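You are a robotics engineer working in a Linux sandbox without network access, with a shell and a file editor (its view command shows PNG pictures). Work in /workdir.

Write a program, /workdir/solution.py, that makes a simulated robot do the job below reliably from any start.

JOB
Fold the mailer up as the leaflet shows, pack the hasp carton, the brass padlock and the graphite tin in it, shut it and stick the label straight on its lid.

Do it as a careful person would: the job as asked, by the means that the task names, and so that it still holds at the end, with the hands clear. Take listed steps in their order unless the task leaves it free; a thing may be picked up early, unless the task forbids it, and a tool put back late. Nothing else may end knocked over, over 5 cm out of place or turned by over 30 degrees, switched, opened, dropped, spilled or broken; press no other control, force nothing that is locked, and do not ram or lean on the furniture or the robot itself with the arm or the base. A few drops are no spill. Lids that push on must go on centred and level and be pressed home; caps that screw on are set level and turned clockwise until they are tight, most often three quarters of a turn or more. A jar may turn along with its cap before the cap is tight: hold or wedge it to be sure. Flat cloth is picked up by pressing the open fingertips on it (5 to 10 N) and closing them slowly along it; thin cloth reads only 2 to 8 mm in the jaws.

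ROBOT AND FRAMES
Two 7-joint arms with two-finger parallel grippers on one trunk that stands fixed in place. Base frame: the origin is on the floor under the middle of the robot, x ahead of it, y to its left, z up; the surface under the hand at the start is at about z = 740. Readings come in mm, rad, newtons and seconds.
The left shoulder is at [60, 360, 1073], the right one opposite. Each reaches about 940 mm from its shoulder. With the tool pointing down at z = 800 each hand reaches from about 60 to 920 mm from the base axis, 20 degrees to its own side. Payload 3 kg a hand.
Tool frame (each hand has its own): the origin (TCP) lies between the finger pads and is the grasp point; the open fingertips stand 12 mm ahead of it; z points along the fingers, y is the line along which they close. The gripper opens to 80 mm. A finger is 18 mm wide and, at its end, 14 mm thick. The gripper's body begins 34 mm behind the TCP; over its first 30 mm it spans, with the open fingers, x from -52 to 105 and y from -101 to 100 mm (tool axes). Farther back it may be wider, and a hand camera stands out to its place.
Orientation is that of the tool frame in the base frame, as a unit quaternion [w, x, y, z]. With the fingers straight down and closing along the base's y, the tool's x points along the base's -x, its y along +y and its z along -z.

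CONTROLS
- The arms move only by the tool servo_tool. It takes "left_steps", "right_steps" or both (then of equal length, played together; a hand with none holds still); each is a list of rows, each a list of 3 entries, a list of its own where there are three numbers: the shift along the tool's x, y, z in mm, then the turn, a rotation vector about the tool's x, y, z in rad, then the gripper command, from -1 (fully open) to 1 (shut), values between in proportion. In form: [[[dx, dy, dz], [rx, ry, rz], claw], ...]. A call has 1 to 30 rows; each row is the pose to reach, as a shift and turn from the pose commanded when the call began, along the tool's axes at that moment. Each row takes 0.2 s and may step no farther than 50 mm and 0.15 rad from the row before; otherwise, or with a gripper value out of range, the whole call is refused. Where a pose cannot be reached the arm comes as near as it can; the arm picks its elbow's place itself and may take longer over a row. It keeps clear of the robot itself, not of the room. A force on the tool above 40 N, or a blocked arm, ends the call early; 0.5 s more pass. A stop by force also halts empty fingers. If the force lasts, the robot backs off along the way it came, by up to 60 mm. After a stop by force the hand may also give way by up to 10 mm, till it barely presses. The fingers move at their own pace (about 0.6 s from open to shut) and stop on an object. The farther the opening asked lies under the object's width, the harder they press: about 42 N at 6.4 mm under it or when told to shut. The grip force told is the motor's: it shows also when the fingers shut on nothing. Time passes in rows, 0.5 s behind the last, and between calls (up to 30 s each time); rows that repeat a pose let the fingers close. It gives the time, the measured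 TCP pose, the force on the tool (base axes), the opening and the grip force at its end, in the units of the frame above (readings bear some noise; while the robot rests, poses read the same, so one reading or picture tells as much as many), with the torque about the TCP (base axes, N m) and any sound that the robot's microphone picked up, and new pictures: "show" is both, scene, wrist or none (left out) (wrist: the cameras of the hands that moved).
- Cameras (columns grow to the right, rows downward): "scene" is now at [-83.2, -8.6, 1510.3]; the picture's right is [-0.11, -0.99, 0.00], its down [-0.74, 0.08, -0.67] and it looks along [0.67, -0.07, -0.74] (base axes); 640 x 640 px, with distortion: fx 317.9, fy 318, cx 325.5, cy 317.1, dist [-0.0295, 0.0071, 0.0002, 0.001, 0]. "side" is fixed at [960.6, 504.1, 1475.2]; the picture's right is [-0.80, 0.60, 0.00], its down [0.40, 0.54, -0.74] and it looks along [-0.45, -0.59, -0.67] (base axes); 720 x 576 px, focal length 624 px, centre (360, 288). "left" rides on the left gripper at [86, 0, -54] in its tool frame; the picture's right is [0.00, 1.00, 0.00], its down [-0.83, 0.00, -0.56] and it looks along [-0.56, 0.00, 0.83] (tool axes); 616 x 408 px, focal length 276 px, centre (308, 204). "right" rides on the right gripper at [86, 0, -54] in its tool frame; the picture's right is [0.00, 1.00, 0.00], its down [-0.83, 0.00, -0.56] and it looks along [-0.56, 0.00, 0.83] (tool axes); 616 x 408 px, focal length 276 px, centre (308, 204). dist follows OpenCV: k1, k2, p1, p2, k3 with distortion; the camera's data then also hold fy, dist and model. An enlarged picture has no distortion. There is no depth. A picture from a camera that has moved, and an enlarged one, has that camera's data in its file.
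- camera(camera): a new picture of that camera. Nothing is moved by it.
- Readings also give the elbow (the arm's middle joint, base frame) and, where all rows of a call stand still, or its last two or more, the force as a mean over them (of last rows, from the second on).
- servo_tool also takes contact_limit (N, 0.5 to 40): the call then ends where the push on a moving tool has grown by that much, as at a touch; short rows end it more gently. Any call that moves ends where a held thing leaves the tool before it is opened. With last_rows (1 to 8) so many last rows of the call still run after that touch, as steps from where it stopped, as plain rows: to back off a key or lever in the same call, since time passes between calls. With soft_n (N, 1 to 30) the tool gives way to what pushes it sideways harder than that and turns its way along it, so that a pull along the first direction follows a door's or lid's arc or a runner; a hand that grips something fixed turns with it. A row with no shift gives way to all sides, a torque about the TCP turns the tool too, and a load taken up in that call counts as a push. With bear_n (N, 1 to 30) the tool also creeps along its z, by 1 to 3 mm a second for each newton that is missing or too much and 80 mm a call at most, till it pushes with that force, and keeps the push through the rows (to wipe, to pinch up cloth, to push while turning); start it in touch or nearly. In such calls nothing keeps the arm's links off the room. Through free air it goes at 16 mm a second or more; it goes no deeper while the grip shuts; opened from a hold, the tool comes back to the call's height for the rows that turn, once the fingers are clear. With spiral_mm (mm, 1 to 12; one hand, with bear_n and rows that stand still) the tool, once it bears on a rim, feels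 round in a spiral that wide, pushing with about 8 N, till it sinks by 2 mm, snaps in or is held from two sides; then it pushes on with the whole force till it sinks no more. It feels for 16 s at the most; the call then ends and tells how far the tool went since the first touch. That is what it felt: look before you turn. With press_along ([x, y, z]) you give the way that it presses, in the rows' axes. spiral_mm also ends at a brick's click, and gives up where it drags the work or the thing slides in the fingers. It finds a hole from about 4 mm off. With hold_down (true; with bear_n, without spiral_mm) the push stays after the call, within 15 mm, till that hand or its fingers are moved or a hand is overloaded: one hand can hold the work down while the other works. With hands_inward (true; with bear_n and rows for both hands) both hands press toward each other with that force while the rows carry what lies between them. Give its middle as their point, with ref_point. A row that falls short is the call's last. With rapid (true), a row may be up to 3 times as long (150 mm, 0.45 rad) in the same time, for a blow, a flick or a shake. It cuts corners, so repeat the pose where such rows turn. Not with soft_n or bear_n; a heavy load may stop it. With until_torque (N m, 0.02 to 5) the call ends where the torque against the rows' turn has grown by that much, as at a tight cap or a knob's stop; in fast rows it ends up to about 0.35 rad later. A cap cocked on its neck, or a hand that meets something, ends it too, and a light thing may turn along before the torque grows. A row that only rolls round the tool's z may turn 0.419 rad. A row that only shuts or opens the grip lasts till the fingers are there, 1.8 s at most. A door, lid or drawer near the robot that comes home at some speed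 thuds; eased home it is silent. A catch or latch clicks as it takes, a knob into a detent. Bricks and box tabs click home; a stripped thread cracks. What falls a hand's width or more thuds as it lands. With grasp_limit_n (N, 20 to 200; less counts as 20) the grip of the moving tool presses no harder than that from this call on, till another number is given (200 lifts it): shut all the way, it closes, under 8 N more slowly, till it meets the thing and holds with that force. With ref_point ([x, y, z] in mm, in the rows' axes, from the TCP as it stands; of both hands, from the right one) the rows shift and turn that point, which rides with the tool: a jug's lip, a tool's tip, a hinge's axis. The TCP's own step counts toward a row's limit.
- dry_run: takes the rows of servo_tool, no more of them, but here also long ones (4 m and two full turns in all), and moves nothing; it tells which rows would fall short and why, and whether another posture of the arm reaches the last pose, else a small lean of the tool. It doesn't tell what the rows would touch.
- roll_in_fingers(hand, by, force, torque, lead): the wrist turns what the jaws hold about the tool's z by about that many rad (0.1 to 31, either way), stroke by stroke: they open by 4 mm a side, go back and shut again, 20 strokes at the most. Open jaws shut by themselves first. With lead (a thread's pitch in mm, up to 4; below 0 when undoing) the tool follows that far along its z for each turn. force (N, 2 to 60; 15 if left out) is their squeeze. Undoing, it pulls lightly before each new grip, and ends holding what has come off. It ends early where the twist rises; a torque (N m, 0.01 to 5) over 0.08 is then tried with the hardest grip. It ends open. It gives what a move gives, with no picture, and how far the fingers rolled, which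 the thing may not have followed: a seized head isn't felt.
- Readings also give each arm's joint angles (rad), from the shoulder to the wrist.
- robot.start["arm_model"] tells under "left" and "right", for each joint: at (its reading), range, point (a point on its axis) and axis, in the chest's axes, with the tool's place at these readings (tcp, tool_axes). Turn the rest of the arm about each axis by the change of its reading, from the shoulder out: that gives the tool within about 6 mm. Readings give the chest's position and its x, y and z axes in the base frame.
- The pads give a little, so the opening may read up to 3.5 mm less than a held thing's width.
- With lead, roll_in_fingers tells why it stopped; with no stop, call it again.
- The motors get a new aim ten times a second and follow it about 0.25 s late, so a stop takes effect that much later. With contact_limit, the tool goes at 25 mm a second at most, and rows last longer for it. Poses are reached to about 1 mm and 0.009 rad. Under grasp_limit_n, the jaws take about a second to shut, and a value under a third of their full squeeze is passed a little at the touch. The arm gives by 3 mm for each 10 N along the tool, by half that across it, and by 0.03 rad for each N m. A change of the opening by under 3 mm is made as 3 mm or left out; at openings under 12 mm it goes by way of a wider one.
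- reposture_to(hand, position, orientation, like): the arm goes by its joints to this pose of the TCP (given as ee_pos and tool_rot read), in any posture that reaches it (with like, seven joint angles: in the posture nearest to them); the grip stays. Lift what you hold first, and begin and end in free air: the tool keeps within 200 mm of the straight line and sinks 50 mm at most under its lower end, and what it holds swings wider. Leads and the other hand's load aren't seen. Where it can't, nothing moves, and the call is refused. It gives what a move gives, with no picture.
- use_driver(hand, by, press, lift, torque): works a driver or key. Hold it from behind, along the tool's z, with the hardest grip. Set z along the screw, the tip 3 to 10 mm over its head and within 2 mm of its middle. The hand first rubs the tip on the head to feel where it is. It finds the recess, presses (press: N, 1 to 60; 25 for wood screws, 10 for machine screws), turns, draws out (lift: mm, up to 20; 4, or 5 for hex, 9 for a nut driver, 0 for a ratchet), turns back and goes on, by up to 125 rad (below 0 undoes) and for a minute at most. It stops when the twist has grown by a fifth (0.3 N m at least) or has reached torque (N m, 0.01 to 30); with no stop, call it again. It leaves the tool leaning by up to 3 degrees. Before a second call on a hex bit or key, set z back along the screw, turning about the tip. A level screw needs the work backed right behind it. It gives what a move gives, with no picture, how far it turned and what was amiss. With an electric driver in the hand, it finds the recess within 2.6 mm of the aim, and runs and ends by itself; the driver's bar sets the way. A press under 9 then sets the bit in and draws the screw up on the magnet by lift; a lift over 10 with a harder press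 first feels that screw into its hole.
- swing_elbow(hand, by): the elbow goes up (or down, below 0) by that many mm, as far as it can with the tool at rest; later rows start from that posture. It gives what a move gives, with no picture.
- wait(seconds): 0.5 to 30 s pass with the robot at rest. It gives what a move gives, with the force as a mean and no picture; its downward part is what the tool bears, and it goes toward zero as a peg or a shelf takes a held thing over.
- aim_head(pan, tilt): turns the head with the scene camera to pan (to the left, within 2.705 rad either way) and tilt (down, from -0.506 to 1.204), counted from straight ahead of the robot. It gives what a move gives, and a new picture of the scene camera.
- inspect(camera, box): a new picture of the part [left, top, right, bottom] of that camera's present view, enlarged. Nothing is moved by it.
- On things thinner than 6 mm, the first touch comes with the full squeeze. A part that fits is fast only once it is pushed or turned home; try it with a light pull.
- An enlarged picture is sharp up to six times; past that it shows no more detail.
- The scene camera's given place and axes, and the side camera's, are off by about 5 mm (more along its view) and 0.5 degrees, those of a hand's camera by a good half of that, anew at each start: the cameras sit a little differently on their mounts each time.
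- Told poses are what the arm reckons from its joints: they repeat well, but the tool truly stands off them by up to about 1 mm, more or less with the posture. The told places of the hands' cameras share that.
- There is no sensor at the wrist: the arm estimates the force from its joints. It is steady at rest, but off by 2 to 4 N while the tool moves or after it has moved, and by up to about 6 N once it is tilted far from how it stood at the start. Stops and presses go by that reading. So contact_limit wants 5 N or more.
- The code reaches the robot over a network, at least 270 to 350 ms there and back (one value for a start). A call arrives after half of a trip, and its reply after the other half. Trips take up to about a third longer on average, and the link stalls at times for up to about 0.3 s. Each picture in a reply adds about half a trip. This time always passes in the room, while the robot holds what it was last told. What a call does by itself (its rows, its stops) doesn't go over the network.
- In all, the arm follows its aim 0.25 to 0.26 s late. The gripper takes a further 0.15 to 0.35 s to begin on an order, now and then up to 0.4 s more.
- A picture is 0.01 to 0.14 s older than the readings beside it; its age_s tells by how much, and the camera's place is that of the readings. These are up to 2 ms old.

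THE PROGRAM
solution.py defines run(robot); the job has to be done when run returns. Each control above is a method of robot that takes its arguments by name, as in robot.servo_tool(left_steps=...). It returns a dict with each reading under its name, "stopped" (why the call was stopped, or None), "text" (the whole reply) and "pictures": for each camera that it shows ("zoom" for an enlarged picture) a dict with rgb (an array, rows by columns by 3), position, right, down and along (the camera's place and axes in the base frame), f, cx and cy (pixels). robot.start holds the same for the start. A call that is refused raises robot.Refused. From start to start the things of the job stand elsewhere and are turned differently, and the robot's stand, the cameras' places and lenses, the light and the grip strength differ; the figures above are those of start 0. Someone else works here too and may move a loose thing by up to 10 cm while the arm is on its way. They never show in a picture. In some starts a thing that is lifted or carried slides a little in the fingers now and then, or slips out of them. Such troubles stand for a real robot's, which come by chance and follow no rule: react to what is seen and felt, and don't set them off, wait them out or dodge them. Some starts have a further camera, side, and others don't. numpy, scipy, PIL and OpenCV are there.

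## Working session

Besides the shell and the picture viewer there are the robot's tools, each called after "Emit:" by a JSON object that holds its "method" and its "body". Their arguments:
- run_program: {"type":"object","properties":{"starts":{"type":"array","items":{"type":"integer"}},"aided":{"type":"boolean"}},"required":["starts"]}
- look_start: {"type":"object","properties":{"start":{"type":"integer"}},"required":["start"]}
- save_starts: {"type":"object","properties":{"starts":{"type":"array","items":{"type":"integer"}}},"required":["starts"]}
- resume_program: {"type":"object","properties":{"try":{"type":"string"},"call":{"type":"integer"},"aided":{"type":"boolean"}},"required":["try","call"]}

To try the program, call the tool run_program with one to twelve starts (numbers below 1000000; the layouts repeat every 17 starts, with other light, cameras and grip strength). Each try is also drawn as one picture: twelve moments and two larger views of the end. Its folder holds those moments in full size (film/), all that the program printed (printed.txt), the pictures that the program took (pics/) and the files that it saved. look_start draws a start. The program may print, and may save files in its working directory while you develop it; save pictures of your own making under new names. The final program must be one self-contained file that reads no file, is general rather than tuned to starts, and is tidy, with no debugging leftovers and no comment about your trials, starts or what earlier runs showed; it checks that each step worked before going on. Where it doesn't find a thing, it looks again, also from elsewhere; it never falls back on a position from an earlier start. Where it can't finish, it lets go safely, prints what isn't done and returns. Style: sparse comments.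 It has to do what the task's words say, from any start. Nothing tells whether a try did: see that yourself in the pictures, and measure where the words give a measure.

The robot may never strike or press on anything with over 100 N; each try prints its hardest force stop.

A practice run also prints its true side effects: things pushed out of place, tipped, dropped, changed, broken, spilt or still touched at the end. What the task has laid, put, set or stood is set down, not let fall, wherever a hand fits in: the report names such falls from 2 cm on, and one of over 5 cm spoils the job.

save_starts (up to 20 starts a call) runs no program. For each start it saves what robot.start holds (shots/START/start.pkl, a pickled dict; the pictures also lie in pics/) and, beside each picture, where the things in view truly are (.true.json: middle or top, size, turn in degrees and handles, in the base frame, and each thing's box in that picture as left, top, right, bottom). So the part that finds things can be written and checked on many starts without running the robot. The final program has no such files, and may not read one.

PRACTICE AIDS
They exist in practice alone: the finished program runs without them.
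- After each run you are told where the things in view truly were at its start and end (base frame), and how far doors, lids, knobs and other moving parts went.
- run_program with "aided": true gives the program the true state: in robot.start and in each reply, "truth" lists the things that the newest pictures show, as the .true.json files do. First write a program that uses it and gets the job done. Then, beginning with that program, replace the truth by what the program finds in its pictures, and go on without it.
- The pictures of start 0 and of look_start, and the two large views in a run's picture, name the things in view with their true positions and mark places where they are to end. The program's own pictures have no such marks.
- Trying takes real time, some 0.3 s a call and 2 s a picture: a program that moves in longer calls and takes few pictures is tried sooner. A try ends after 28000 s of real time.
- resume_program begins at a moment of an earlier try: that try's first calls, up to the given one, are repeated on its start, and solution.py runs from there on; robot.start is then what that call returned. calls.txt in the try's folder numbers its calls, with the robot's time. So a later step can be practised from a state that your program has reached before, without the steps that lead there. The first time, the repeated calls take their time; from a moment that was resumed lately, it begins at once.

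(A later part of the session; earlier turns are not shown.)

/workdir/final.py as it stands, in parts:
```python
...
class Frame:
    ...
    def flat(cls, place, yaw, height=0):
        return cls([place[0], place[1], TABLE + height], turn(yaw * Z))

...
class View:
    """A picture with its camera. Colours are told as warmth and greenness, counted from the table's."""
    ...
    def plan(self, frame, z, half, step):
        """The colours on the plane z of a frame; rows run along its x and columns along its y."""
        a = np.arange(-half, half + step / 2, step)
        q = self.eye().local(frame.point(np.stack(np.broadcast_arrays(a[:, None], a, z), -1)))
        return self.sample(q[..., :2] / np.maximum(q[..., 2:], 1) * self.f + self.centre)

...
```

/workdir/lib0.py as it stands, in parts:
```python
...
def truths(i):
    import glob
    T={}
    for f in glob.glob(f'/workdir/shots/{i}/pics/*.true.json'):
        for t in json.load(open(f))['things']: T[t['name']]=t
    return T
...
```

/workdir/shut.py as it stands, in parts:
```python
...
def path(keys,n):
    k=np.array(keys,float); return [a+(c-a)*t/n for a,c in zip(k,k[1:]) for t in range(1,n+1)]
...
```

```bash
cd /workdir && grep -B4 -A3 'passed its limit' runs/074_start46/log.txt | cut -c1-220 | head -12; echo; grep -B4 -A3 'passed its limit' runs/074_start47/log.txt | cut -c1-220 | head -12; echo; sed -n '/== 12/,/== 13/p' runs/074_start47/log.txt | cut -c1-170 | head -40; sed -n '/== 16/,/DONE/p' runs/074_start34/log.txt | grep 'laid\|label\[' | cut -c1-200; sed -n '/== 16/,/DONE/p' runs/074_start43/log.txt | grep 'laid\|label\[' | cut -c1-200
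```

```text
  .[29] t44 repo swing:252<ready:881 F 3 0 w 79.9 79.9 
  .[30] t47 serv approach:909<push_to_edge:991 F 1 2 w 0.0 0.0 | [456.0, -176.0, 741.0] -29 0 
  fit[33] fit:804<look:811<approach:910 len 2857 share 0.94 moved 0 0.2s err [-0.8 -0.   0.5] -0.6 
  .[34] t50 serv push_to_edge:993<fold_front:1006 F 1 1 w 0.0 0.0 | [456.0, -176.0, 741.0] -29 0 
  ![35] t52 serv push_to_edge:995<fold_front:1006 F 1 1 w 5.0 0.0 stopped in row 5 (left hand): the force on the tool passed its limit at 40 N (the readings | [456.0, -176.0, 741.0] -29 0 
stopped in row 5 (left hand): the force on the tool passed its limit at 40 N (the readings are from after the stop); the commanded pose is now the measured one
  .[36] t54 serv withdraw:891<clear_hands:900 F 1 1 w 45.4 0.0 | [449.0, -175.0, 742.0] -27 0 
  .[37] t56 serv withdraw:894<clear_hands:900 F 2 1 w 45.4 0.0 | [449.0, -175.0, 742.0] -27 0 
  .[38] t58 serv ready:875<park:884 F 3 1 w 45.4 0.0 

== 8 lock the left wall call 243 t459 real 788
  .[244] t465 repo swing:252<ready:881 F 2 0 w 19.7 2.7 
  .[245] t466 serv approach:909<lock_side:1138 F 1 1 w 19.7 2.7 | [492.0, -5.0, 742.0] 0 0 FW=90 BW=88 RFE=90 RBE=90 ROW=90 RWT=89 RIW=90
  fit[248] fit:804<look:811<approach:910 len 1518 share 0.99 moved 0 0.3s err [-0.9 -0.6 -0.5] -0.4 
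  ![249] t472 serv lock_side:1142 F 2 2 w 19.7 2.7 stopped in row 14 (left hand): the force on the tool passed its limit at 40 N (the reading | [492.0, -5.0, 742.0] 0 0 FW=90 LOW=67 RFE=90 RBE=90 ROW=90 RWT=89 RIW=90
stopped in row 14 (left hand): the force on the tool passed its limit at 40 N (the readings are from after the stop); the commanded pose is now the measured one
  .[250] t474 serv withdraw:894<clear_hands:900 F 3 1 w 19.7 2.7 | [492.0, -5.0, 742.0] 0 0 FW=90 BW=88 RFE=90 RBE=90 ROW=90 RWT=89 RIW=90
  .[251] t475 serv ready:875<park:884 F 3 2 w 19.7 2.7 
  .[252] t478 repo swing:252<ready:881 F 1 1 w 19.7 2.7 

== 12 pack the graphite tin call 345 t637 real 1105
  good[346] tin scene [663.8 310.1] err [-1.6  3.6] 97 true ([660.0, 309.0, 757.0], 0)
  .[347] t640 repo swing:252<ready:881 F 2 1 w 44.8 49.7 
  .[348] t643 serv pack:1233 F 1 1 w 63.7 49.7 | [500.0, -4.0, 741.0] -1 0 L=-28 TF=51 LFE=90 LBE=90 LOW=90 LWT=88 LIW=91
  good[349] tin left [661.9 309. ] err [-0.2  1.8] 97 true ([660.0, 309.0, 757.0], 0)
  fit[351] fit:804<look:811<pack:1239 len 1625 share 0.98 moved 2 0.2s err [-1.1 -0.4  0.5] 0.2 
  .[352] t646 serv pack:1240 F 1 1 w 63.7 49.7 | [500.0, -4.0, 741.0] -1 0 L=-28 LFE=90 LBE=90 LOW=90 LWT=88 LIW=91
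  .[353] t649 serv pack:1241 F 2 2 w 63.7 49.7 | [500.0, -4.0, 741.0] -1 0 BW=90 LFE=90 LBE=90 LOW=90 LWT=88 LIW=91
  .[354] t651 serv pack:1243 F 2 2 w 42.7 49.7 | [500.0, -4.0, 741.0] -1 0 BW=90 LFE=90 LBE=90 LOW=90 LWT=88 LIW=91
  ![355] t655 serv pack:1246 F 1 1 w 0.0 49.7 stopped in row 16 (left hand): the held thing left the tool; the commanded pose is now the | [500.0, -4.0, 741.0] -1 0 FW=91
the graphite tin slipped from the fingers
  .[356] t657 serv withdraw:894<clear_hands:900 F 1 1 w 0.0 49.7 | [500.0, -4.0, 741.0] -1 0 FW=91 BW=90 L=-28 TF=51 LFE=90 LBE=90 LOW=90 LWT=88 LIW=91
  .[357] t658 serv ready:875<park:884 F 2 2 w 0.0 49.7 
  .[358] t662 repo swing:252<ready:881 F 1 1 w 0.0 49.7 
  fit[361] fit:804<look:811 len 1956 share 0.98 moved 0 0.2s err [-1.2 -0.4  0.5] 0.2 
  good[362] tin scene [510.7 166.9] err [ 3.7 -3.9] 121 true ([516.0, 168.0, 748.0], 0)
  good[362] tin scene [517.5 169.1] err [-1.7  0.7] 121 true ([516.0, 168.0, 748.0], 0)
  .[363] t665 repo swing:252<ready:881 F 1 1 w 0.0 49.7 
  .[364] t668 serv approach:909<hold:934 F 1 3 w 0.0 49.7 | [500.0, -4.0, 741.0] -1 0 FW=91 BW=90 L=-28 LWT=88 RFE=90 RBE=90 ROW=90 RWT=89 RIW=90
  fit[367] fit:804<look:811<approach:910 len 1483 share 0.99 moved 0 0.3s err [-1.2 -0.4  0.5] 0.2 
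  .[368] t673 serv hold:935<slide:974 F 1 1 w 0.0 49.7 | [500.0, -4.0, 741.0] -1 0 FW=91 BW=90 L=-28 LFE=90 RFE=90 RBE=90 ROW=90 RWT=89 RIW=90
  .[369] t675 serv hold:937<slide:974 F 1 1 w 0.0 3.0 | [500.0, -4.0, 742.0] -1 0 FW=91 BW=90 L=-28 LFE=90 RFE=90 RBE=90 ROW=90 RWT=89 RIW=90
  .[370] t677 serv hold:940<slide:974 F 1 1 w 0.0 3.0 | [490.0, -76.0, 742.0] 0 0 FW=90 BW=90 L=-27 LFE=90 RFE=90 RBE=90 ROW=90 RWT=89 RIW=90
  fit[373] fit:804<look:811<hold:942 len 1223 share 1.00 moved 1 0.2s err [-0.4 -0.5 -0.5] -0.1 
  .[374] t682 serv let_go:968<slide:975 F 1 1 w 0.0 50.0 | [489.0, -76.0, 741.0] 0 0 FW=90 BW=90 LFE=90 LIW=91 RFE=90 RBE=90 ROW=90 RWT=89 RIW=90
  .[375] t684 serv withdraw:894<let_go:969 F 1 1 w 0.0 50.0 | [489.0, -76.0, 741.0] 0 0 FW=90 BW=90 L=-27 TF=51 RFE=90 RBE=90 ROW=90 RWT=89 RIW=90
  .[376] t686 serv ready:875<park:884 F 1 1 w 0.0 50.0 
  fit[379] fit:804<look:811<slide:976 len 1906 share 0.97 moved 0 0.2s err [-0.6 -0.5  0.5] -0.2 
  .[380] t689 serv ready:875<pack:1229 F 2 1 w 64.5 50.0 
  .[381] t692 repo swing:252<ready:881 F 0 1 w 64.5 50.0 
  .[382] t695 serv pack:1233 F 2 2 w 64.5 50.0 | [489.0, -76.0, 741.0] 0 0 BW=90 L=-27 TF=51 LFE=90 LBE=90 LOW=90 LWT=88 LIW=91
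  good[383] tin left [512.9 167.5] err [ 2.  -2.4] 121 true ([516.0, 168.0, 748.0], 0)
  good[383] tin left [517.9 167.5] err [-0.5  1.9] 121 true ([516.0, 168.0, 748.0], 0)
  fit[386] fit:804<look:811<pack:1239 len 1845 share 0.97 moved 0 0.3s err [-0.5 -0.2  0.5] -0.3 
  .[387] t698 serv pack:1240 F 1 2 w 64.5 50.0 | [489.0, -76.0, 741.0] 0 0 FW=90 BW=90 L=-27 LFE=90 LBE=90 LOW=90 LWT=88 LIW=91
  .[388] t701 serv pack:1241 F 2 2 w 64.5 50.0 | [489.0, -76.0, 741.0] 0 0 FW=90 BW=90 L=-27 LFE=90 LBE=90 LOW=90 LWT=88 LIW=91
  .[389] t704 serv pack:1243 F 2 2 w 42.7 50.0 | [489.0, -76.0, 741.0] 0 0 FW=90 BW=90 L=-27 LFE=90 LBE=90 LOW=90 LWT=88 LIW=91
  .[390] t708 serv pack:1246 F 3 1 w 42.7 50.0 | [489.0, -76.0, 741.0] 0 0 FW=90 BW=90 L=-27 LWT=88 LIW=91 RFE=90 RBE=90 ROW=90 RWT=89 RIW=90
  .[391] t710 serv pack:1249 F 1 1 w 42.7 50.0 | [489.0, -76.0, 741.0] 0 0 FW=90 BW=90 LBE=90 LOW=90 LIW=91 RFE=90 RBE=90 ROW=90 RWT=89 RIW=90
  .[392] t712 serv pack:1250 F 1 1 w 48.6 50.0 | [489.0, -76.0, 741.0] 0 0 FW=90 BW=90 LBE=90 LOW=90 LIW=91 RFE=90 RBE=90 ROW=90 RWT=89 RIW=90
  label[409] scene [ 559.2 -370.6] err [-0.6 -0.7] -0.3
  label[412] right [ 559.4 -370.9] err [-0.4 -1. ] -0.3
  laid[426] (array([-1.6,  3.4]), np.float64(2.0)) true [-1.3  6. ] z 69.0 2.3
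  laid[430] (array([-0.3,  4. ]), np.float64(-2.5)) true [-0.3  6. ] z 68.0 -2.7
  laid[434] (array([0.6, 2. ]), np.float64(-1.5)) true [0.7 4. ] z 67.0 -1.7
  laid[460] (array([1. , 1.5]), np.float64(0.0)) true [1.2 1.1] z 59.0 -0.2
  label[468] scene [ 537.5 -465.7] err [-2.8 -0.1] -0.3
  label[471] right [ 539.7 -467. ] err [-0.3 -0.1] -0.3
  laid[484] (array([-1.7,  4.4]), np.float64(2.5)) true [-1.8  5.9] z 69.0 2.0
  laid[488] (array([-1.9,  2.1]), np.float64(-2.0)) true [-1.7  2.9] z 69.0 -2.0
  laid[492] (array([0.2, 3.5]), np.float64(-2.5)) true [0.3 3.9] z 68.0 -2.0
  laid[518] (array([ 1., -1.]), np.float64(0.5)) true [ 1.3 -2.5] z 59.0 0.5
```

```bash
cd /workdir && cat tmp/lv0.py; ls runs/074_start36/pics | grep png | awk -F_ '$1>488 && $1<505' | tr '\n' ' '; ls shots | tr '\n' ' '; cat mont
```

```text
import sys,pickle,json,glob,cv2,numpy as np
sys.path.insert(0,'/workdir')
import final as fi
from final import *
np.set_printoptions(precision=2,suppress=True,linewidth=200)
class E: pass
def eyes_of(run,i):
    S=pickle.load(open(f'/workdir/runs/{run}/state{i}.pkl','rb')); e=E(); vars(e).update(S['eyes']); return e,S
def pic(run,n,kind='zoom'):
    p=json.load(open(f'/workdir/runs/{run}/pics/{n:03d}_{kind}.json')); p['rgb']=cv2.imread(f'/workdir/runs/{run}/pics/{n:03d}_{kind}.png')[...,::-1].copy(); return p
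490_zoom.png 491_zoom.png 492_zoom.png 497_zoom.png 498_zoom.png 499_zoom.png 0 1 10 100 101 102 103 104 105 106 107 108 109 11 110 111 112 113 114 115 116 12 13 14 15 16 2 3 4 5 6 7 8 9 #!/usr/bin/env python3
import sys,glob,cv2,numpy as np,re
# mont cols width pattern... (patterns relative to newest run unless they contain /)
d=sorted(glob.glob('runs/*'))[-1]
cols=int(sys.argv[1]); W=int(sys.argv[2]); fs=[]
key=lambda f:[int(t) if t.isdigit() else t for t in re.split(r'(\d+)',f)]
for p in sys.argv[3:]: fs+=sorted(glob.glob(p if p.startswith(('runs','tmp','shots')) else d+'/'+p),key=key)
ims=[]
for f in fs:
    im=cv2.imread(f); im=cv2.resize(im,(W,int(im.shape[0]*W/im.shape[1])),interpolation=cv2.INTER_AREA)
    cv2.putText(im,(f.split('/')[1][4:]+' ' if f.startswith('runs') and not f.startswith(d) else '')+f.split('/')[-1][:-4],(4,16),0,0.5,(0,0,255),1); ims.append(im)
rows=[]
for i in range(0,len(ims),cols):
    r=ims[i:i+cols]; H=max(x.shape[0] for x in r)
    r=[np.pad(x,((0,H-x.shape[0]),(0,0),(0,0))) for x in r]+[np.zeros((H,W,3),'u1')]*(cols-len(r))
    rows.append(np.hstack(r))
cv2.imwrite('tmp/a.png',np.vstack(rows))
```

Emit:
{"method": "save_starts", "body": {"starts": [200,201,202,203,204,205,206,207,208,209,210,211,212,213,214,215,216,217,218,41]}}

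```text
shots/200: start.pkl, pics/000_scene.true.json, pics/000_right.true.json, pics/000_left.true.json, pics/000_side.true.json
shots/201: start.pkl, pics/000_scene.true.json, pics/000_right.true.json, pics/000_left.true.json, pics/000_side.true.json
shots/202: start.pkl, pics/000_scene.true.json, pics/000_right.true.json, pics/000_left.true.json, pics/000_side.true.json
shots/203: start.pkl, pics/000_scene.true.json, pics/000_right.true.json, pics/000_left.true.json, pics/000_side.true.json
shots/204: start.pkl, pics/000_scene.true.json, pics/000_right.true.json, pics/000_left.true.json, pics/000_side.true.json
shots/205: start.pkl, pics/000_scene.true.json, pics/000_right.true.json, pics/000_left.true.json, pics/000_side.true.json
shots/206: start.pkl, pics/000_scene.true.json, pics/000_right.true.json, pics/000_left.true.json, pics/000_side.true.json
shots/207: start.pkl, pics/000_scene.true.json, pics/000_right.true.json, pics/000_left.true.json, pics/000_side.true.json
shots/208: start.pkl, pics/000_scene.true.json, pics/000_right.true.json, pics/000_left.true.json, pics/000_side.true.json
shots/209: start.pkl, pics/000_scene.true.json, pics/000_right.true.json, pics/000_left.true.json, pics/000_side.true.json
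shots/210: start.pkl, pics/000_scene.true.json, pics/000_right.true.json, pics/000_left.true.json, pics/000_side.true.json
shots/211: start.pkl, pics/000_scene.true.json, pics/000_right.true.json, pics/000_left.true.json, pics/000_side.true.json
shots/212: start.pkl, pics/000_scene.true.json, pics/000_right.true.json, pics/000_left.true.json, pics/000_side.true.json
shots/213: start.pkl, pics/000_scene.true.json, pics/000_right.true.json, pics/000_left.true.json, pics/000_side.true.json
shots/214: start.pkl, pics/000_scene.true.json, pics/000_right.true.json, pics/000_left.true.json, pics/000_side.true.json
shots/215: start.pkl, pics/000_scene.true.json, pics/000_right.true.json, pics/000_left.true.json, pics/000_side.true.json
shots/216: start.pkl, pics/000_scene.true.json, pics/000_right.true.json, pics/000_left.true.json, pics/000_side.true.json
shots/217: start.pkl, pics/000_scene.true.json, pics/000_right.true.json, pics/000_left.true.json, pics/000_side.true.json
shots/218: start.pkl, pics/000_scene.true.json, pics/000_right.true.json, pics/000_left.true.json, pics/000_side.true.json
shots/41: start.pkl, pics/000_scene.true.json, pics/000_right.true.json, pics/000_left.true.json, pics/000_side.true.json
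```

Emit:
{"method": "save_starts", "body": {"starts": [219,220,221,222,223,224,225,226,227,228,229,230,231,232,233,234,235,236,237,238]}}

```text
shots/219: start.pkl, pics/000_scene.true.json, pics/000_right.true.json, pics/000_left.true.json, pics/000_side.true.json
shots/220: start.pkl, pics/000_scene.true.json, pics/000_right.true.json, pics/000_left.true.json, pics/000_side.true.json
shots/221: start.pkl, pics/000_scene.true.json, pics/000_right.true.json, pics/000_left.true.json, pics/000_side.true.json
shots/222: start.pkl, pics/000_scene.true.json, pics/000_right.true.json, pics/000_left.true.json, pics/000_side.true.json
shots/223: start.pkl, pics/000_scene.true.json, pics/000_right.true.json, pics/000_left.true.json, pics/000_side.true.json
shots/224: start.pkl, pics/000_scene.true.json, pics/000_right.true.json, pics/000_left.true.json, pics/000_side.true.json
shots/225: start.pkl, pics/000_scene.true.json, pics/000_right.true.json, pics/000_left.true.json, pics/000_side.true.json
shots/226: start.pkl, pics/000_scene.true.json, pics/000_right.true.json, pics/000_left.true.json, pics/000_side.true.json
shots/227: start.pkl, pics/000_scene.true.json, pics/000_right.true.json, pics/000_left.true.json, pics/000_side.true.json
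shots/228: start.pkl, pics/000_scene.true.json, pics/000_right.true.json, pics/000_left.true.json, pics/000_side.true.json
shots/229: start.pkl, pics/000_scene.true.json, pics/000_right.true.json, pics/000_left.true.json, pics/000_side.true.json
shots/230: start.pkl, pics/000_scene.true.json, pics/000_right.true.json, pics/000_left.true.json, pics/000_side.true.json
shots/231: start.pkl, pics/000_scene.true.json, pics/000_right.true.json, pics/000_left.true.json, pics/000_side.true.json
shots/232: start.pkl, pics/000_scene.true.json, pics/000_right.true.json, pics/000_left.true.json, pics/000_side.true.json
shots/233: start.pkl, pics/000_scene.true.json, pics/000_right.true.json, pics/000_left.true.json, pics/000_side.true.json
shots/234: start.pkl, pics/000_scene.true.json, pics/000_right.true.json, pics/000_left.true.json, pics/000_side.true.json
shots/235: start.pkl, pics/000_scene.true.json, pics/000_right.true.json, pics/000_left.true.json, pics/000_side.true.json
shots/236: start.pkl, pics/000_scene.true.json, pics/000_right.true.json, pics/000_left.true.json, pics/000_side.true.json
shots/237: start.pkl, pics/000_scene.true.json, pics/000_right.true.json, pics/000_left.true.json, pics/000_side.true.json
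shots/238: start.pkl, pics/000_scene.true.json, pics/000_right.true.json, pics/000_left.true.json, pics/000_side.true.json
```

Emit:
{"method": "save_starts", "body": {"starts": [239,240,241,242,243,244,245,246,247,248,249,250,251,252,253,254,255,256,257,258]}}

```text
shots/239: start.pkl, pics/000_scene.true.json, pics/000_right.true.json, pics/000_left.true.json, pics/000_side.true.json
shots/240: start.pkl, pics/000_scene.true.json, pics/000_right.true.json, pics/000_left.true.json, pics/000_side.true.json
shots/241: start.pkl, pics/000_scene.true.json, pics/000_right.true.json, pics/000_left.true.json, pics/000_side.true.json
shots/242: start.pkl, pics/000_scene.true.json, pics/000_right.true.json, pics/000_left.true.json, pics/000_side.true.json
shots/243: start.pkl, pics/000_scene.true.json, pics/000_right.true.json, pics/000_left.true.json, pics/000_side.true.json
shots/244: start.pkl, pics/000_scene.true.json, pics/000_right.true.json, pics/000_left.true.json, pics/000_side.true.json
shots/245: start.pkl, pics/000_scene.true.json, pics/000_right.true.json, pics/000_left.true.json, pics/000_side.true.json
shots/246: start.pkl, pics/000_scene.true.json, pics/000_right.true.json, pics/000_left.true.json, pics/000_side.true.json
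shots/247: start.pkl, pics/000_scene.true.json, pics/000_right.true.json, pics/000_left.true.json, pics/000_side.true.json
shots/248: start.pkl, pics/000_scene.true.json, pics/000_right.true.json, pics/000_left.true.json, pics/000_side.true.json
shots/249: start.pkl, pics/000_scene.true.json, pics/000_right.true.json, pics/000_left.true.json, pics/000_side.true.json
shots/250: start.pkl, pics/000_scene.true.json, pics/000_right.true.json, pics/000_left.true.json, pics/000_side.true.json
shots/251: start.pkl, pics/000_scene.true.json, pics/000_right.true.json, pics/000_left.true.json, pics/000_side.true.json
shots/252: start.pkl, pics/000_scene.true.json, pics/000_right.true.json, pics/000_left.true.json, pics/000_side.true.json
shots/253: start.pkl, pics/000_scene.true.json, pics/000_right.true.json, pics/000_left.true.json, pics/000_side.true.json
shots/254: start.pkl, pics/000_scene.true.json, pics/000_right.true.json, pics/000_left.true.json, pics/000_side.true.json
shots/255: start.pkl, pics/000_scene.true.json, pics/000_right.true.json, pics/000_left.true.json, pics/000_side.true.json
shots/256: start.pkl, pics/000_scene.true.json, pics/000_right.true.json, pics/000_left.true.json, pics/000_side.true.json
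shots/257: start.pkl, pics/000_scene.true.json, pics/000_right.true.json, pics/000_left.true.json, pics/000_side.true.json
shots/258: start.pkl, pics/000_scene.true.json, pics/000_right.true.json, pics/000_left.true.json, pics/000_side.true.json
```

```bash
cd /workdir && ./mont 2 600 runs/074_start36/pics/490_zoom.png runs/074_start36/pics/491_zoom.png runs/074_start36/pics/492_zoom.png runs/074_start41/pics/009_zoom.png; ls runs/074_start36/pics | grep png | awk -F_ '$1>478 && $1<495' | tr '\n' ' '; grep -n "def truths" -A12 lib0.py
```

```text
490_zoom.png 491_zoom.png 492_zoom.png 112:def truths(i):
113-    import glob
114-    T={}
115-    for f in glob.glob(f'/workdir/shots/{i}/pics/*.true.json'):
116-        for t in json.load(open(f))['things']: T[t['name']]=t
117-    return T
118-def wallpt(hinge,out,th,r,thick=1.5):
119-    """point on the outer face of a panel; hinge point, flat direction out, angle th"""
120-    t=np.radians(th); o=np.array(out,float); up=np.array([0,0,1.])
121-    return np.array(hinge,float)+r*(o*np.cos(t)+up*np.sin(t))+thick*(o*np.sin(t)-up*np.cos(t))
122-
123-def dev(f):
124-    def run(robot):
```

View /workdir/tmp/a.png

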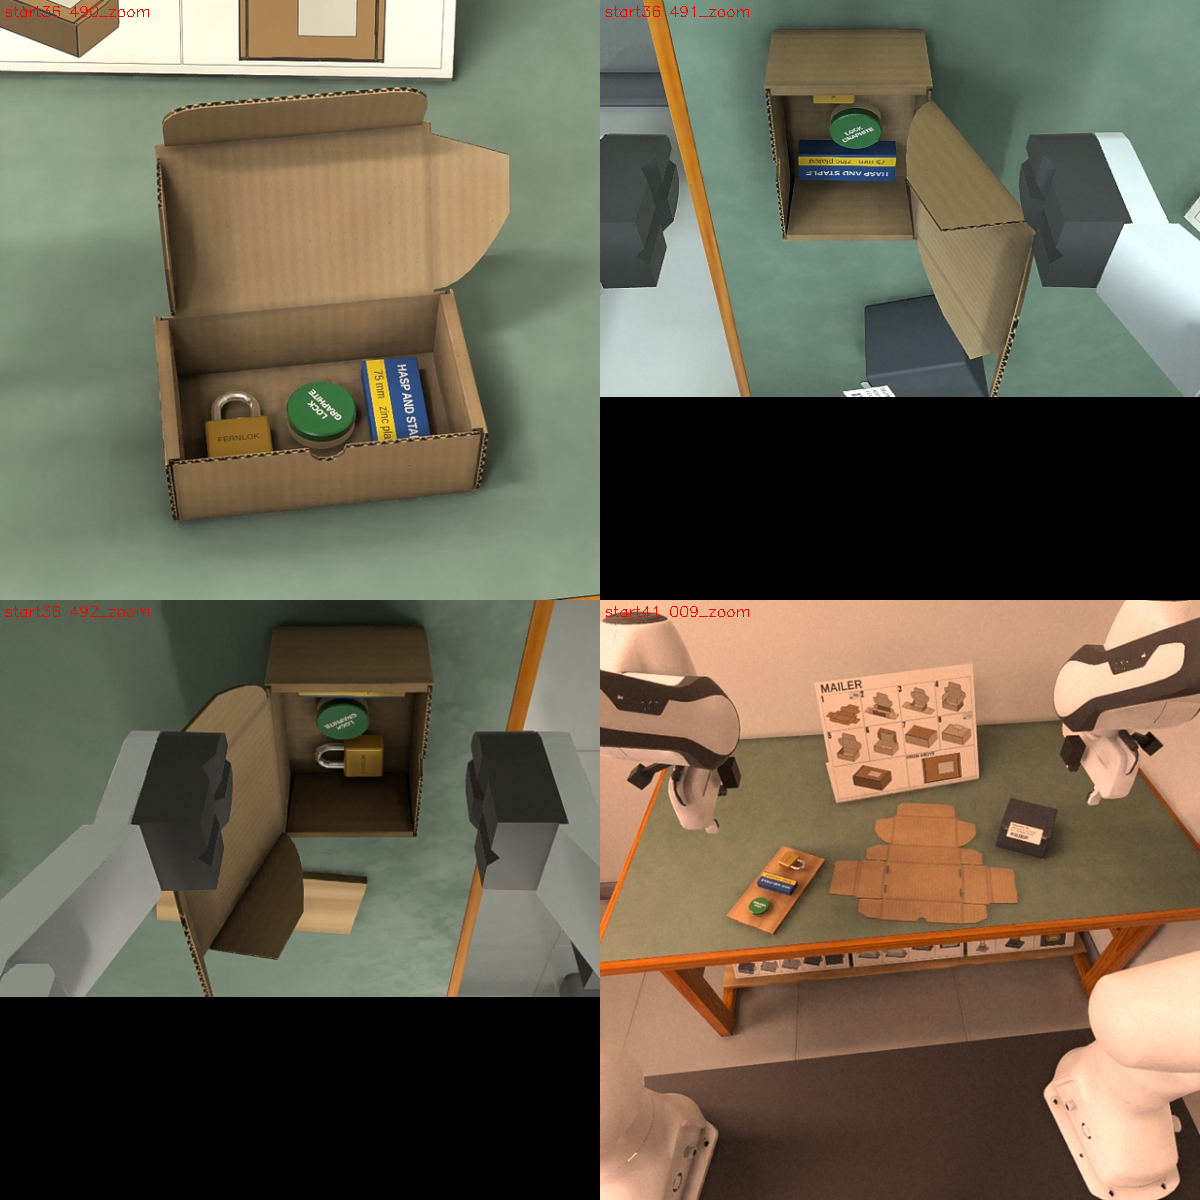

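```bash
cd /workdir && cat > tmp/c1.py <<'EOF'
import sys,pickle,glob,cv2,numpy as np,os
sys.path.insert(0,'/workdir'); import lib0
from final import *
np.set_printoptions(precision=2,suppress=True,linewidth=200)
class E: pass
rows=[]
for i in sorted(int(d) for d in os.listdir('shots')):
    S=pickle.load(open(f'shots/{i}/start.pkl','rb')); T=lib0.truths(i); F=Frame.flat(T['mailer']['centre'],T['mailer']['yaw']+90)
    for cam in('scene','left','right'):
        e=E(); e.mounts={cam:np.zeros(6)}; e.table={cam:np.zeros(3)}
        v=View(cam,S['pictures'][cam],e)
        P=v.plan(F,0,330,4).reshape(-1,3); P=P[P[:,0]<8]
        a=np.arange(-330,331,4); U,V=np.meshgrid(a,a,indexing='ij'); pl=v.plan(F,0,330,4); ok=pl[...,0]<8
        card=pl[ok&(np.abs(U)<45)&(np.abs(V)<190)|ok&(U>0)&(U<250)&(np.abs(V)<60)]
        tab=pl[ok&(U>130)&(U<270)&(np.abs(V)>145)&(np.abs(V)<175)|ok&(U>235)&(U<290)&(np.abs(V)>90)&(np.abs(V)<175)|ok&(np.abs(U)<60)&(np.abs(V)>222)&(np.abs(V)<240)]
        if len(card)<100 or len(tab)<60: continue
        t,c=np.median(tab,0),np.median(card,0); rows.append((i,cam,t,c-t))
pickle.dump(rows,open('tmp/c1.pkl','wb'))
for cam in('scene','left','right'):
    R=[r for r in rows if r[1]==cam]; t=np.array([r[2] for r in R]); c=np.array([r[3] for r in R])
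    print(cam,len(R)); 
    for n,x in(('table',t),('card-table',c)): print(n); print(np.percentile(x,[0,2,10,50,90,98,100],axis=0).T)
    print([ (r[0],r[2][:2].round(2).tolist(),r[3][:2].round(2).tolist()) for r in R if r[2][0]>.25 or r[2][0]<-.25 or r[2][1]<.11 or not .42<r[3][0]<.75 or not -.13<r[3][1]<-.02])
EOF
python3 tmp/c1.py; ls runs/074_start36/pics | grep png | tail -40 | tr '\n' ' '
```

```text
scene 94
table
[[-0.13 -0.07 -0.02  0.04  0.12  0.18  0.48]
 [ 0.08  0.11  0.12  0.14  0.16  0.16  0.18]
 [ 4.35  4.42  4.49  4.6   4.74  4.83  4.86]]
card-table
[[ 0.42  0.43  0.46  0.47  0.48  0.49  0.52]
 [-0.08 -0.08 -0.08 -0.07 -0.07 -0.06 -0.06]
 [ 0.01  0.04  0.07  0.15  0.23  0.28  0.35]]
[(41, [0.47999998927116394, 0.07999999821186066], [0.44999998807907104, -0.07000000029802322]), (101, [0.07000000029802322, 0.14000000059604645], [0.41999998688697815, -0.07000000029802322])]
left 94
table
[[-0.09 -0.07 -0.03  0.04  0.12  0.14  0.14]
 [ 0.11  0.12  0.13  0.14  0.15  0.16  0.17]
 [ 4.29  4.44  4.55  4.66  4.85  4.91  4.96]]
card-table
[[ 0.43  0.44  0.45  0.47  0.49  0.49  0.53]
 [-0.08 -0.08 -0.08 -0.07 -0.07 -0.06 -0.06]
 [-0.01  0.01  0.04  0.11  0.22  0.28  0.31]]
[(7, [-0.029999999329447746, 0.10999999940395355], [0.46000000834465027, -0.07999999821186066])]
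right 94
table
[[-0.12 -0.09 -0.03  0.04  0.11  0.19  0.21]
 [ 0.11  0.11  0.12  0.14  0.15  0.17  0.18]
 [ 4.38  4.61  4.65  4.8   4.92  5.02  5.05]]
card-table
[[ 0.43  0.44  0.44  0.46  0.48  0.49  0.52]
 [-0.08 -0.08 -0.07 -0.07 -0.06 -0.06 -0.06]
 [-0.03  0.01  0.06  0.13  0.23  0.28  0.32]]
[(220, [0.1599999964237213, 0.10999999940395355], [0.46000000834465027, -0.05999999865889549]), (242, [0.12999999523162842, 0.10999999940395355], [0.46000000834465027, -0.05999999865889549])]
539_zoom.png 540_zoom.png 541_zoom.png 542_zoom.png 543_zoom.png 544_zoom.png 545_zoom.png 548_zoom.png 552_zoom.png 553_zoom.png 554_zoom.png 555_zoom.png 556_zoom.png 557_zoom.png 558_zoom.png 561_zoom.png 565_zoom.png 566_zoom.png 567_zoom.png 568_zoom.png 569_zoom.png 570_zoom.png 571_zoom.png 574_zoom.png 579_zoom.png 580_zoom.png 581_zoom.png 582_zoom.png 583_zoom.png 584_zoom.png 585_zoom.png 588_zoom.png 592_zoom.png 593_zoom.png 594_zoom.png 595_zoom.png 596_zoom.png 597_zoom.png 598_zoom.png 601_zoom.png 
```

```bash
cd /workdir && cat > tmp/c2.py <<'EOF'
import sys,pickle,glob,cv2,numpy as np,os
np.set_printoptions(precision=2,suppress=True,linewidth=200)
R={}
for i in sorted(int(d) for d in os.listdir('shots')):
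    S=pickle.load(open(f'shots/{i}/start.pkl','rb'))
    for cam,p in S['pictures'].items():
        g=p['rgb'].astype(np.float32); y=g.mean(2); hp=y-cv2.GaussianBlur(y,(0,0),1.5)
        e1=cv2.GaussianBlur(y,(0,0),.7); e3=cv2.GaussianBlur(y,(0,0),2.5)
        gr=lambda a:np.percentile(np.hypot(cv2.Sobel(a,-1,1,0),cv2.Sobel(a,-1,0,1)),99.7)
        m=np.log(g.reshape(-1,3).mean(0))
        R.setdefault(cam,[]).append((i,y.mean(),np.median(np.abs(hp)),gr(e1)/gr(e3),(g.max(2)>253).mean()*100,m[0]-m[2],m[1]-(m[0]+m[2])/2))
for cam,r in R.items():
    r=np.array(r); print(cam,len(r))
    for k,n in enumerate(['mean','noise','sharp','sat%','warm','green'],1):
        o=np.argsort(r[:,k]); print(' ',n,np.percentile(r[:,k],[0,2,10,50,90,98,100]),r[o[:2],0],r[o[-2:],0])
EOF
python3 tmp/c2.py; ./mont 2 600 runs/074_start36/pics/545_zoom.png runs/074_start36/pics/548_zoom.png
```

```text
scene 94
  mean [106.69 110.42 124.87 142.1  155.85 163.27 173.88] [112. 100.] [219. 230.]
  noise [0.53 0.54 0.61 1.06 1.5  1.66 1.77] [245. 230.] [208. 252.]
  sharp [2.11 2.14 2.18 2.33 2.46 2.49 2.52] [115. 245.] [106.   9.]
  sat% [ 0.    0.    0.    1.9   6.46 12.64 20.04] [10. 11.] [219. 230.]
  warm [-0.06 -0.01  0.03  0.09  0.15  0.21  0.49] [114. 200.] [251.  41.]
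  green [-0.01  0.01  0.02  0.03  0.04  0.05  0.06] [ 41. 220.] [104. 214.]
right 94
  mean [ 85.7  102.88 113.96 128.59 140.83 154.83 160.15] [246.   1.] [243. 202.]
  noise [0.54 0.58 0.67 0.97 1.51 1.74 1.81] [102. 226.] [250. 213.]
  sharp [1.88 1.93 2.04 2.39 2.71 2.91 3.11] [206.   4.] [218. 250.]
  sat% [0.   0.   0.   0.3  3.33 8.54 9.79] [6. 7.] [254. 202.]
  warm [0.04 0.07 0.11 0.18 0.28 0.34 0.37] [ 41. 244.] [220. 237.]
  green [0.05 0.06 0.06 0.08 0.1  0.12 0.12] [220. 242.] [41.  1.]
left 94
  mean [ 87.76 110.8  118.22 131.79 152.48 161.24 168.37] [228. 201.] [5. 9.]
  noise [0.49 0.55 0.64 0.9  1.47 1.69 1.78] [250. 104.] [  7. 218.]
  sharp [1.93 2.03 2.11 2.43 2.68 2.9  3.12] [  0. 201.] [112. 233.]
  sat% [0.   0.   0.   0.02 2.28 6.25 8.8 ] [0. 3.] [237. 101.]
  warm [0.05 0.06 0.1  0.18 0.25 0.28 0.3 ] [250. 114.] [257. 201.]
  green [0.04 0.06 0.07 0.08 0.1  0.11 0.12] [  7. 116.] [251. 100.]
side 94
  mean [102.47 105.04 111.38 126.48 139.29 152.97 158.54] [246.   1.] [243. 208.]
  noise [0.57 0.6  0.64 0.97 1.69 1.82 2.11] [201.   3.] [249. 252.]
  sharp [2.25 2.29 2.39 2.58 2.86 2.96 2.98] [228.  15.] [ 1. 41.]
  sat% [0.   0.   0.01 0.91 5.27 8.02 8.85] [101.  16.] [105. 208.]
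  warm [-0.    0.02  0.07  0.13  0.2   0.27  0.32] [202. 244.] [251.   9.]
  green [0.02 0.03 0.04 0.06 0.07 0.09 0.1 ] [116. 214.] [222. 113.]
```

View /workdir/tmp/a.png

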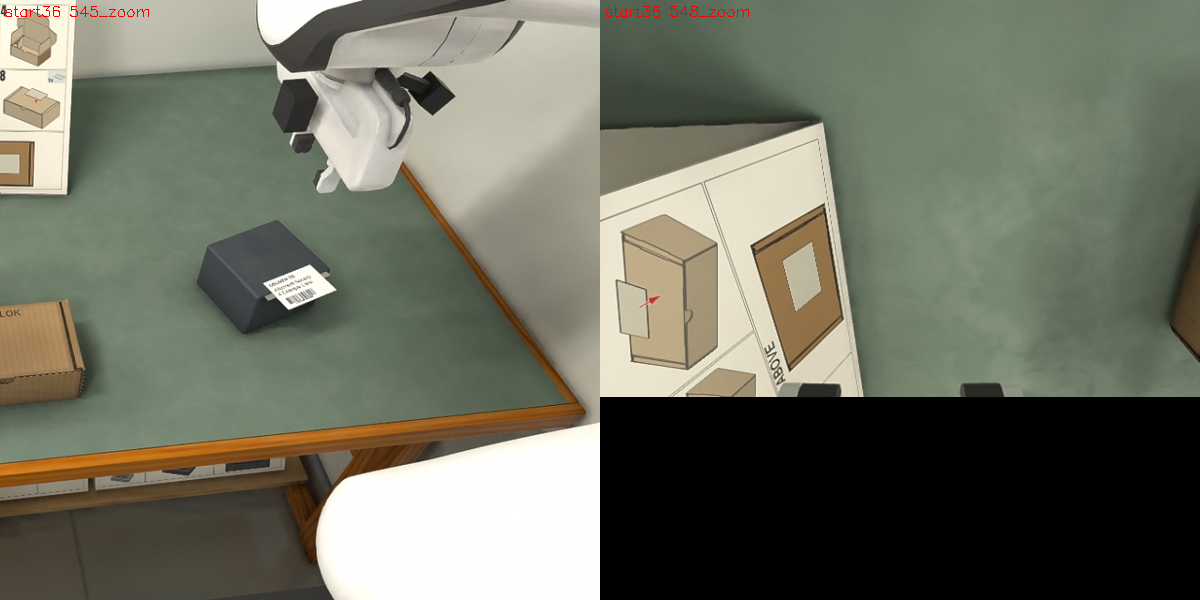

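```bash
cd /workdir && sed -n '/== 16/,/DONE/p' runs/074_start34/log.txt | sed 's/<stick_label:[0-9]*//' | cut -c1-125 | awk 'NR>10 && NR<52'; sed -n '/== 15/,/== 16/p' runs/074_start34/log.txt | cut -c1-190
```

```text
  .[417] t769 serv take_label:1354 F 2 4 w 39.7 0.6 | [493.0, -74.0, 741.0] 0 0 L=91 LWT=88 RFE=90 RBE=90 RLW=89 ROW=90 RWT=9
  fit[420] fit:804<look:811 len 1435 share 0.98 moved 1 0.2s err [-0.7 -0.   0.5] -0.3 L=85/91 RWT=99/90
  .[421] t772 repo swing:252<ready:881 F 3 4 w 39.7 0.6 
  .[422] t775 serv lay_label:1362 F 3 4 w 39.7 0.6 | [493.0, -74.0, 741.0] 0 0 FW=89 BW=91 L=91 TF=88 RFE=90 RBE=90 RLW=89 RO
  .[423] t778 serv lay_label:1363 F 2 3 w 0.0 0.6 | [493.0, -74.0, 741.0] 0 0 FW=89 BW=91 L=91 TF=88 RFE=90 RBE=90 RLW=89 ROW
  .[424] t780 serv lay_label:1365 F 2 3 w 0.0 0.6 | [493.0, -74.0, 741.0] 0 0 FW=89 BW=91 L=91 TF=88 RFE=90 RBE=90 RLW=89 ROW
  .[425] t784 serv lay_label:1366 F 2 4 w 0.0 0.6 | [493.0, -74.0, 741.0] 0 0 FW=89 BW=91 L=91 TF=88 RFE=90 RBE=90 RLW=89 ROW
  laid[426] (array([-1.6,  3.4]), np.float64(2.0)) true [-1.3  6. ] z 69.0 2.3
  .[427] t787 serv lay_label:1370 F 2 3 w 0.0 0.6 | [493.0, -74.0, 741.0] 0 0 FW=89 BW=91 L=91 TF=88 RFE=90 RBE=90 RLW=89 ROW
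  .[428] t788 serv lay_label:1365 F 1 2 w 0.0 0.6 | [493.0, -74.0, 741.0] 0 0 FW=89 BW=91 L=91 TF=88 RFE=90 RBE=90 RLW=89 ROW
  .[429] t792 serv lay_label:1366 F 1 4 w 0.0 0.6 | [493.0, -74.0, 741.0] 0 0 FW=89 BW=91 L=91 TF=88 RFE=90 RBE=90 RLW=89 ROW
  laid[430] (array([-0.3,  4. ]), np.float64(-2.5)) true [-0.3  6. ] z 68.0 -2.7
  .[431] t796 serv lay_label:1370 F 2 3 w 0.0 0.3 | [492.0, -79.0, 741.0] 0 0 FW=89 BW=91 L=91 TF=88 RFE=90 RBE=90 RLW=89 ROW
  .[432] t797 serv lay_label:1365 F 2 4 w 0.0 0.3 | [492.0, -79.0, 741.0] 0 0 FW=89 BW=91 L=91 TF=88 RFE=90 RBE=90 RLW=89 ROW
  .[433] t801 serv lay_label:1366 F 2 4 w 0.0 0.3 | [493.0, -79.0, 741.0] 0 0 FW=89 BW=91 L=91 TF=88 RFE=90 RBE=90 RLW=89 ROW
  laid[434] (array([0.6, 2. ]), np.float64(-1.5)) true [0.7 4. ] z 67.0 -1.7
  .[435] t804 serv stick_label:1385 F 2 4 w 0.0 0.3 | [492.0, -79.0, 741.0] 0 0 FW=89 BW=91 L=91 TF=88 RFE=90 RBE=90 RLW=89 R
  .[436] t807 serv stick_label:1387 F 3 4 w 0.0 0.3 | [492.0, -80.0, 741.0] 0 0 BW=91 L=91 LLW=89 LWT=88 RFE=90 RBE=90 RLW=89
  ![437] t808 serv stick_label:1388 F 3 4 w 0.0 0.3 stopped in row 3 (left hand): the force on the tool changed by as much as
  .[438] t809 serv stick_label:1390 F 3 4 w 0.0 0.3 | [493.0, -80.0, 741.0] 0 0 BW=91 L=91 TF=89 LWT=88 RFE=90 RBE=90 RLW=89 
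  .[439] t811 serv stick_label:1387 F 3 2 w 0.0 0.3 | [492.0, -80.0, 741.0] 0 0 FW=89 L=91 TF=89 LWT=88 RFE=90 RBE=90 RLW=89 
  ![440] t812 serv stick_label:1388 F 5 4 w 0.0 0.3 stopped in row 4 (left hand): the force on the tool changed by as much as
  .[441] t813 serv stick_label:1390 F 2 4 w 0.0 0.3 | [493.0, -80.0, 741.0] 0 0 FW=89 L=91 TF=88 LWT=88 RFE=90 RBE=90 RLW=89 
  .[442] t814 serv stick_label:1387 F 2 4 w 0.0 0.3 | [492.0, -80.0, 741.0] 0 0 FW=89 BW=91 L=91 TF=88 LWT=88 RFE=90 RLW=89 R
  ![443] t816 serv stick_label:1388 F 2 3 w 0.0 0.3 stopped in row 3 (left hand): the force on the tool changed by as much as
  .[444] t817 serv stick_label:1391 F 2 4 w 0.0 10.2 | [492.0, -80.0, 741.0] 0 0 FW=89 BW=91 L=91 TF=88 LWT=88 RFE=90 RLW=89 
  .[445] t821 serv stick_label:1392 F 1 3 w 0.0 10.2 | [492.0, -80.0, 741.0] 0 0 FW=89 BW=91 L=91 TF=88 LWT=88 RFE=90 RLW=89 
  .[446] t823 serv stick_label:1393 F 2 4 w 0.0 10.2 | [492.0, -80.0, 741.0] 0 0 FW=89 BW=91 L=91 TF=88 LFE=90 LBE=90 LLW=89 
  .[447] t824 serv ready:875<park:884 F 2 4 w 0.0 10.2 
  .[448] t827 repo swing:252<ready:881 F 2 2 w 0.0 10.2 
  .[449] t830 serv stick_label:1395 F 2 3 w 0.0 10.2 | [492.0, -80.0, 741.0] 0 0 FW=89 BW=91 L=91 TF=88 LWT=88 RFE=90 RLW=89 
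  .[450] t833 serv stick_label:1398 F 3 3 w 0.0 10.2 | [492.0, -80.0, 741.0] 0 0 FW=89 BW=91 L=92 TF=88 RFE=90 RBE=90 RLW=89 
  .[451] t836 serv stick_label:1398 F 2 3 w 0.0 10.2 | [492.0, -80.0, 741.0] 0 0 FW=89 BW=91 L=92 TF=88 LWT=88 RBE=90 RLW=89 
  .[452] t838 serv stick_label:1398 F 1 2 w 0.0 10.2 | [492.0, -80.0, 741.0] 0 0 FW=89 BW=91 L=92 TF=88 LWT=88 RFE=90 RLW=89 
  .[453] t841 serv stick_label:1398 F 2 2 w 25.9 10.2 | [493.0, -81.0, 741.0] 0 0 FW=89 BW=91 L=92 TF=88 RFE=90 RBE=90 RLW=89
  .[454] t843 serv stick_label:1398 F 1 2 w 25.9 10.2 | [493.0, -81.0, 741.0] 0 0 FW=89 BW=91 L=92 TF=88 RFE=90 RBE=90 RLW=89
  .[455] t846 serv stick_label:1398 F 2 3 w 25.9 10.2 | [493.0, -81.0, 741.0] 0 0 FW=89 BW=91 L=92 TF=88 LWT=88 RFE=90 RLW=89
  .[456] t849 serv stick_label:1398 F 2 1 w 49.0 10.2 | [493.0, -81.0, 741.0] 0 0 FW=89 BW=91 L=92 TF=88 RFE=90 RBE=90 RLW=89
  .[457] t851 serv stick_label:1398 F 2 1 w 49.0 10.2 | [493.0, -81.0, 741.0] 0 0 FW=89 BW=91 L=92 TF=88 LWT=88 RBE=90 RLW=89
  .[458] t854 serv stick_label:1398 F 2 2 w 49.0 10.2 | [493.0, -81.0, 741.0] 0 0 FW=89 BW=91 L=92 TF=88 LWT=88 RFE=90 RLW=89
  .[459] t857 serv stick_label:1399 F 1 2 w 49.0 10.2 | [493.0, -81.0, 741.0] 0 0 FW=89 BW=91 L=92 TF=88 LLW=89 LWT=88 RLW=89
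== 15 shut the lid call 379 t697 real 1152
  .[380] t701 repo swing:252<ready:881 F 2 3 w 39.7 59.8 
  .[381] t704 repo swing:252<ready:881 F 2 2 w 39.7 59.8 
  .[382] t707 serv approach:909<shut:1298 F 1 3 w 39.7 49.9 | [493.0, -74.0, 741.0] 0 0 BW=90 L=-28 TF=53 LBE=90 LLW=87 LWT=88 RBE=90 RLW=88 RWT=90
  fit[385] fit:804<look:811<approach:910 len 1594 share 0.96 moved 0 0.3s err [-0.4 -0.7  0.5] 0.0 RWT=98/90
  .[386] t710 serv shut:1301 F 2 3 w 39.7 49.9 | [493.0, -74.0, 741.0] 0 0 BW=90 L=-28 TF=53 LBE=90 LLW=87 LWT=88 RBE=90 RLW=88 RWT=90
  .[387] t714 serv shut:1302 F 5 4 w 40.0 49.9 | [493.0, -74.0, 741.0] 0 0 FW=90 BW=91 L=44 TF=57 LLW=88 LWT=88 RFE=90 RLW=88 RWT=90 RIW=89
  .[388] t715 serv shut:1303 F 3 4 w 39.7 49.9 | [493.0, -74.0, 741.0] 0 0 FW=90 BW=91 L=48 TF=67 LFE=90 LLW=88 LWT=88 RFE=90 RLW=88 RWT=90
  .[389] t719 serv shut:1304 F 3 3 w 40.0 49.9 | [493.0, -74.0, 741.0] 0 0 FW=90 BW=91 L=48 TF=67 LBE=90 LLW=88 LIW=91 RBE=90 RLW=88 RIW=89
  .[390] t720 serv shut:1306 F 4 3 w 40.0 49.9 | [493.0, -74.0, 741.0] 0 0 FW=90 BW=91 L=52 TF=77 LBE=90 LLW=88 RBE=90 RLW=88 RWT=90 RIW=89
  .[391] t721 serv shut:1306 F 5 4 w 40.3 49.9 | [493.0, -74.0, 741.0] 0 0 FW=90 BW=91 L=54 TF=90 LBE=90 LLW=88 LWT=88 RBE=90 RLW=88 RWT=90
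  .[392] t723 serv shut:1306 F 5 6 w 40.6 49.9 | [494.0, -74.0, 741.0] 0 0 FW=90 BW=91 L=56 TF=104 LBE=90 LLW=88 LWT=88 RBE=90 RLW=88 RWT=90
  .[393] t724 serv shut:1306 F 5 6 w 40.3 49.9 | [494.0, -74.0, 741.0] 0 0 FW=90 BW=91 L=62 TF=105 LBE=90 LLW=88 LWT=88 RBE=90 RLW=88 RWT=90
  .[394] t726 serv shut:1306 F 3 6 w 40.0 49.9 | [494.0, -74.0, 741.0] 0 0 FW=90 BW=91 L=68 TF=104 LBE=90 LLW=88 LWT=88 RBE=90 RLW=88 RWT=90
  .[395] t727 serv shut:1307 F 3 3 w 39.7 49.9 | [493.0, -74.0, 741.0] 0 0 FW=90 BW=91 L=77 TF=100 LBE=90 LLW=89 LWT=88 RBE=90 RLW=89 RWT=90
  .[396] t730 serv shut:1308 F 2 3 w 40.0 49.9 | [493.0, -74.0, 741.0] 0 0 FW=90 L=78 TF=99 LFE=90 LLW=89 LWT=88 RFE=90 RLW=89 RWT=90 RIW=89
  .[397] t732 serv shut:1309 F 4 4 w 40.0 49.9 | [493.0, -74.0, 741.0] 0 0 FW=89 L=91 TF=88 LFE=90 LLW=89 LWT=88 RFE=90 RLW=89 RWT=90 RIW=89
  .[398] t738 wait wait:192<shut:1310 F 4 4 w 40.0 49.9 | [493.0, -74.0, 741.0] 0 0 FW=89 L=91 TF=88 LFE=90 LLW=89 LWT=88 RFE=90 RLW=89 RWT=90 RIW=89
  .[399] t740 serv shut:1311 F 3 4 w 39.7 49.9 | [493.0, -74.0, 741.0] 0 0 FW=89 L=91 TF=88 LFE=90 LLW=89 LWT=88 RFE=90 RLW=89 RWT=90 RIW=89
  .[400] t742 serv ready:875<park:884 F 3 3 w 39.7 49.9 
  .[401] t744 serv ready:875<park:884 F 3 3 w 39.7 49.9 
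  .[402] t747 repo swing:252<ready:881 F 3 3 w 39.7 49.9 
  fit[405] fit:804<look:811<shut:1314 len 1767 share 1.00 moved 1 0.2s err [-0.5 -0.2  0.5] -0.1 RWT=98/90
  fit[405] fit:804<look:811<shut:1314 len 1765 share 1.00 moved 1 0.2s err [-0.5 -0.2  0.5] -0.1 RWT=98/90
  fit[405] fit:804<look:811<shut:1314 len 1787 share 1.00 moved 1 0.2s err [-0.5 -0.2  0.5] -0.2 RWT=98/90
  fit[405] fit:804<look:811<shut:1314 len 1457 share 0.88 moved 1 0.2s err [-0.4 -0.1  0.5] -0.1 RWT=98/90
  fit[405] fit:804<look:811<shut:1314 len 1548 share 0.86 moved 1 0.2s err [-0.4 -0.2  0.5] -0.1 RWT=98/90
  fit[405] fit:804<look:811<shut:1314 len 1400 share 0.84 moved 1 0.2s err [-0.4 -0.3  0.5] -0.1 RWT=98/90
== 16 stick the label call 405 t747 real 1233
```

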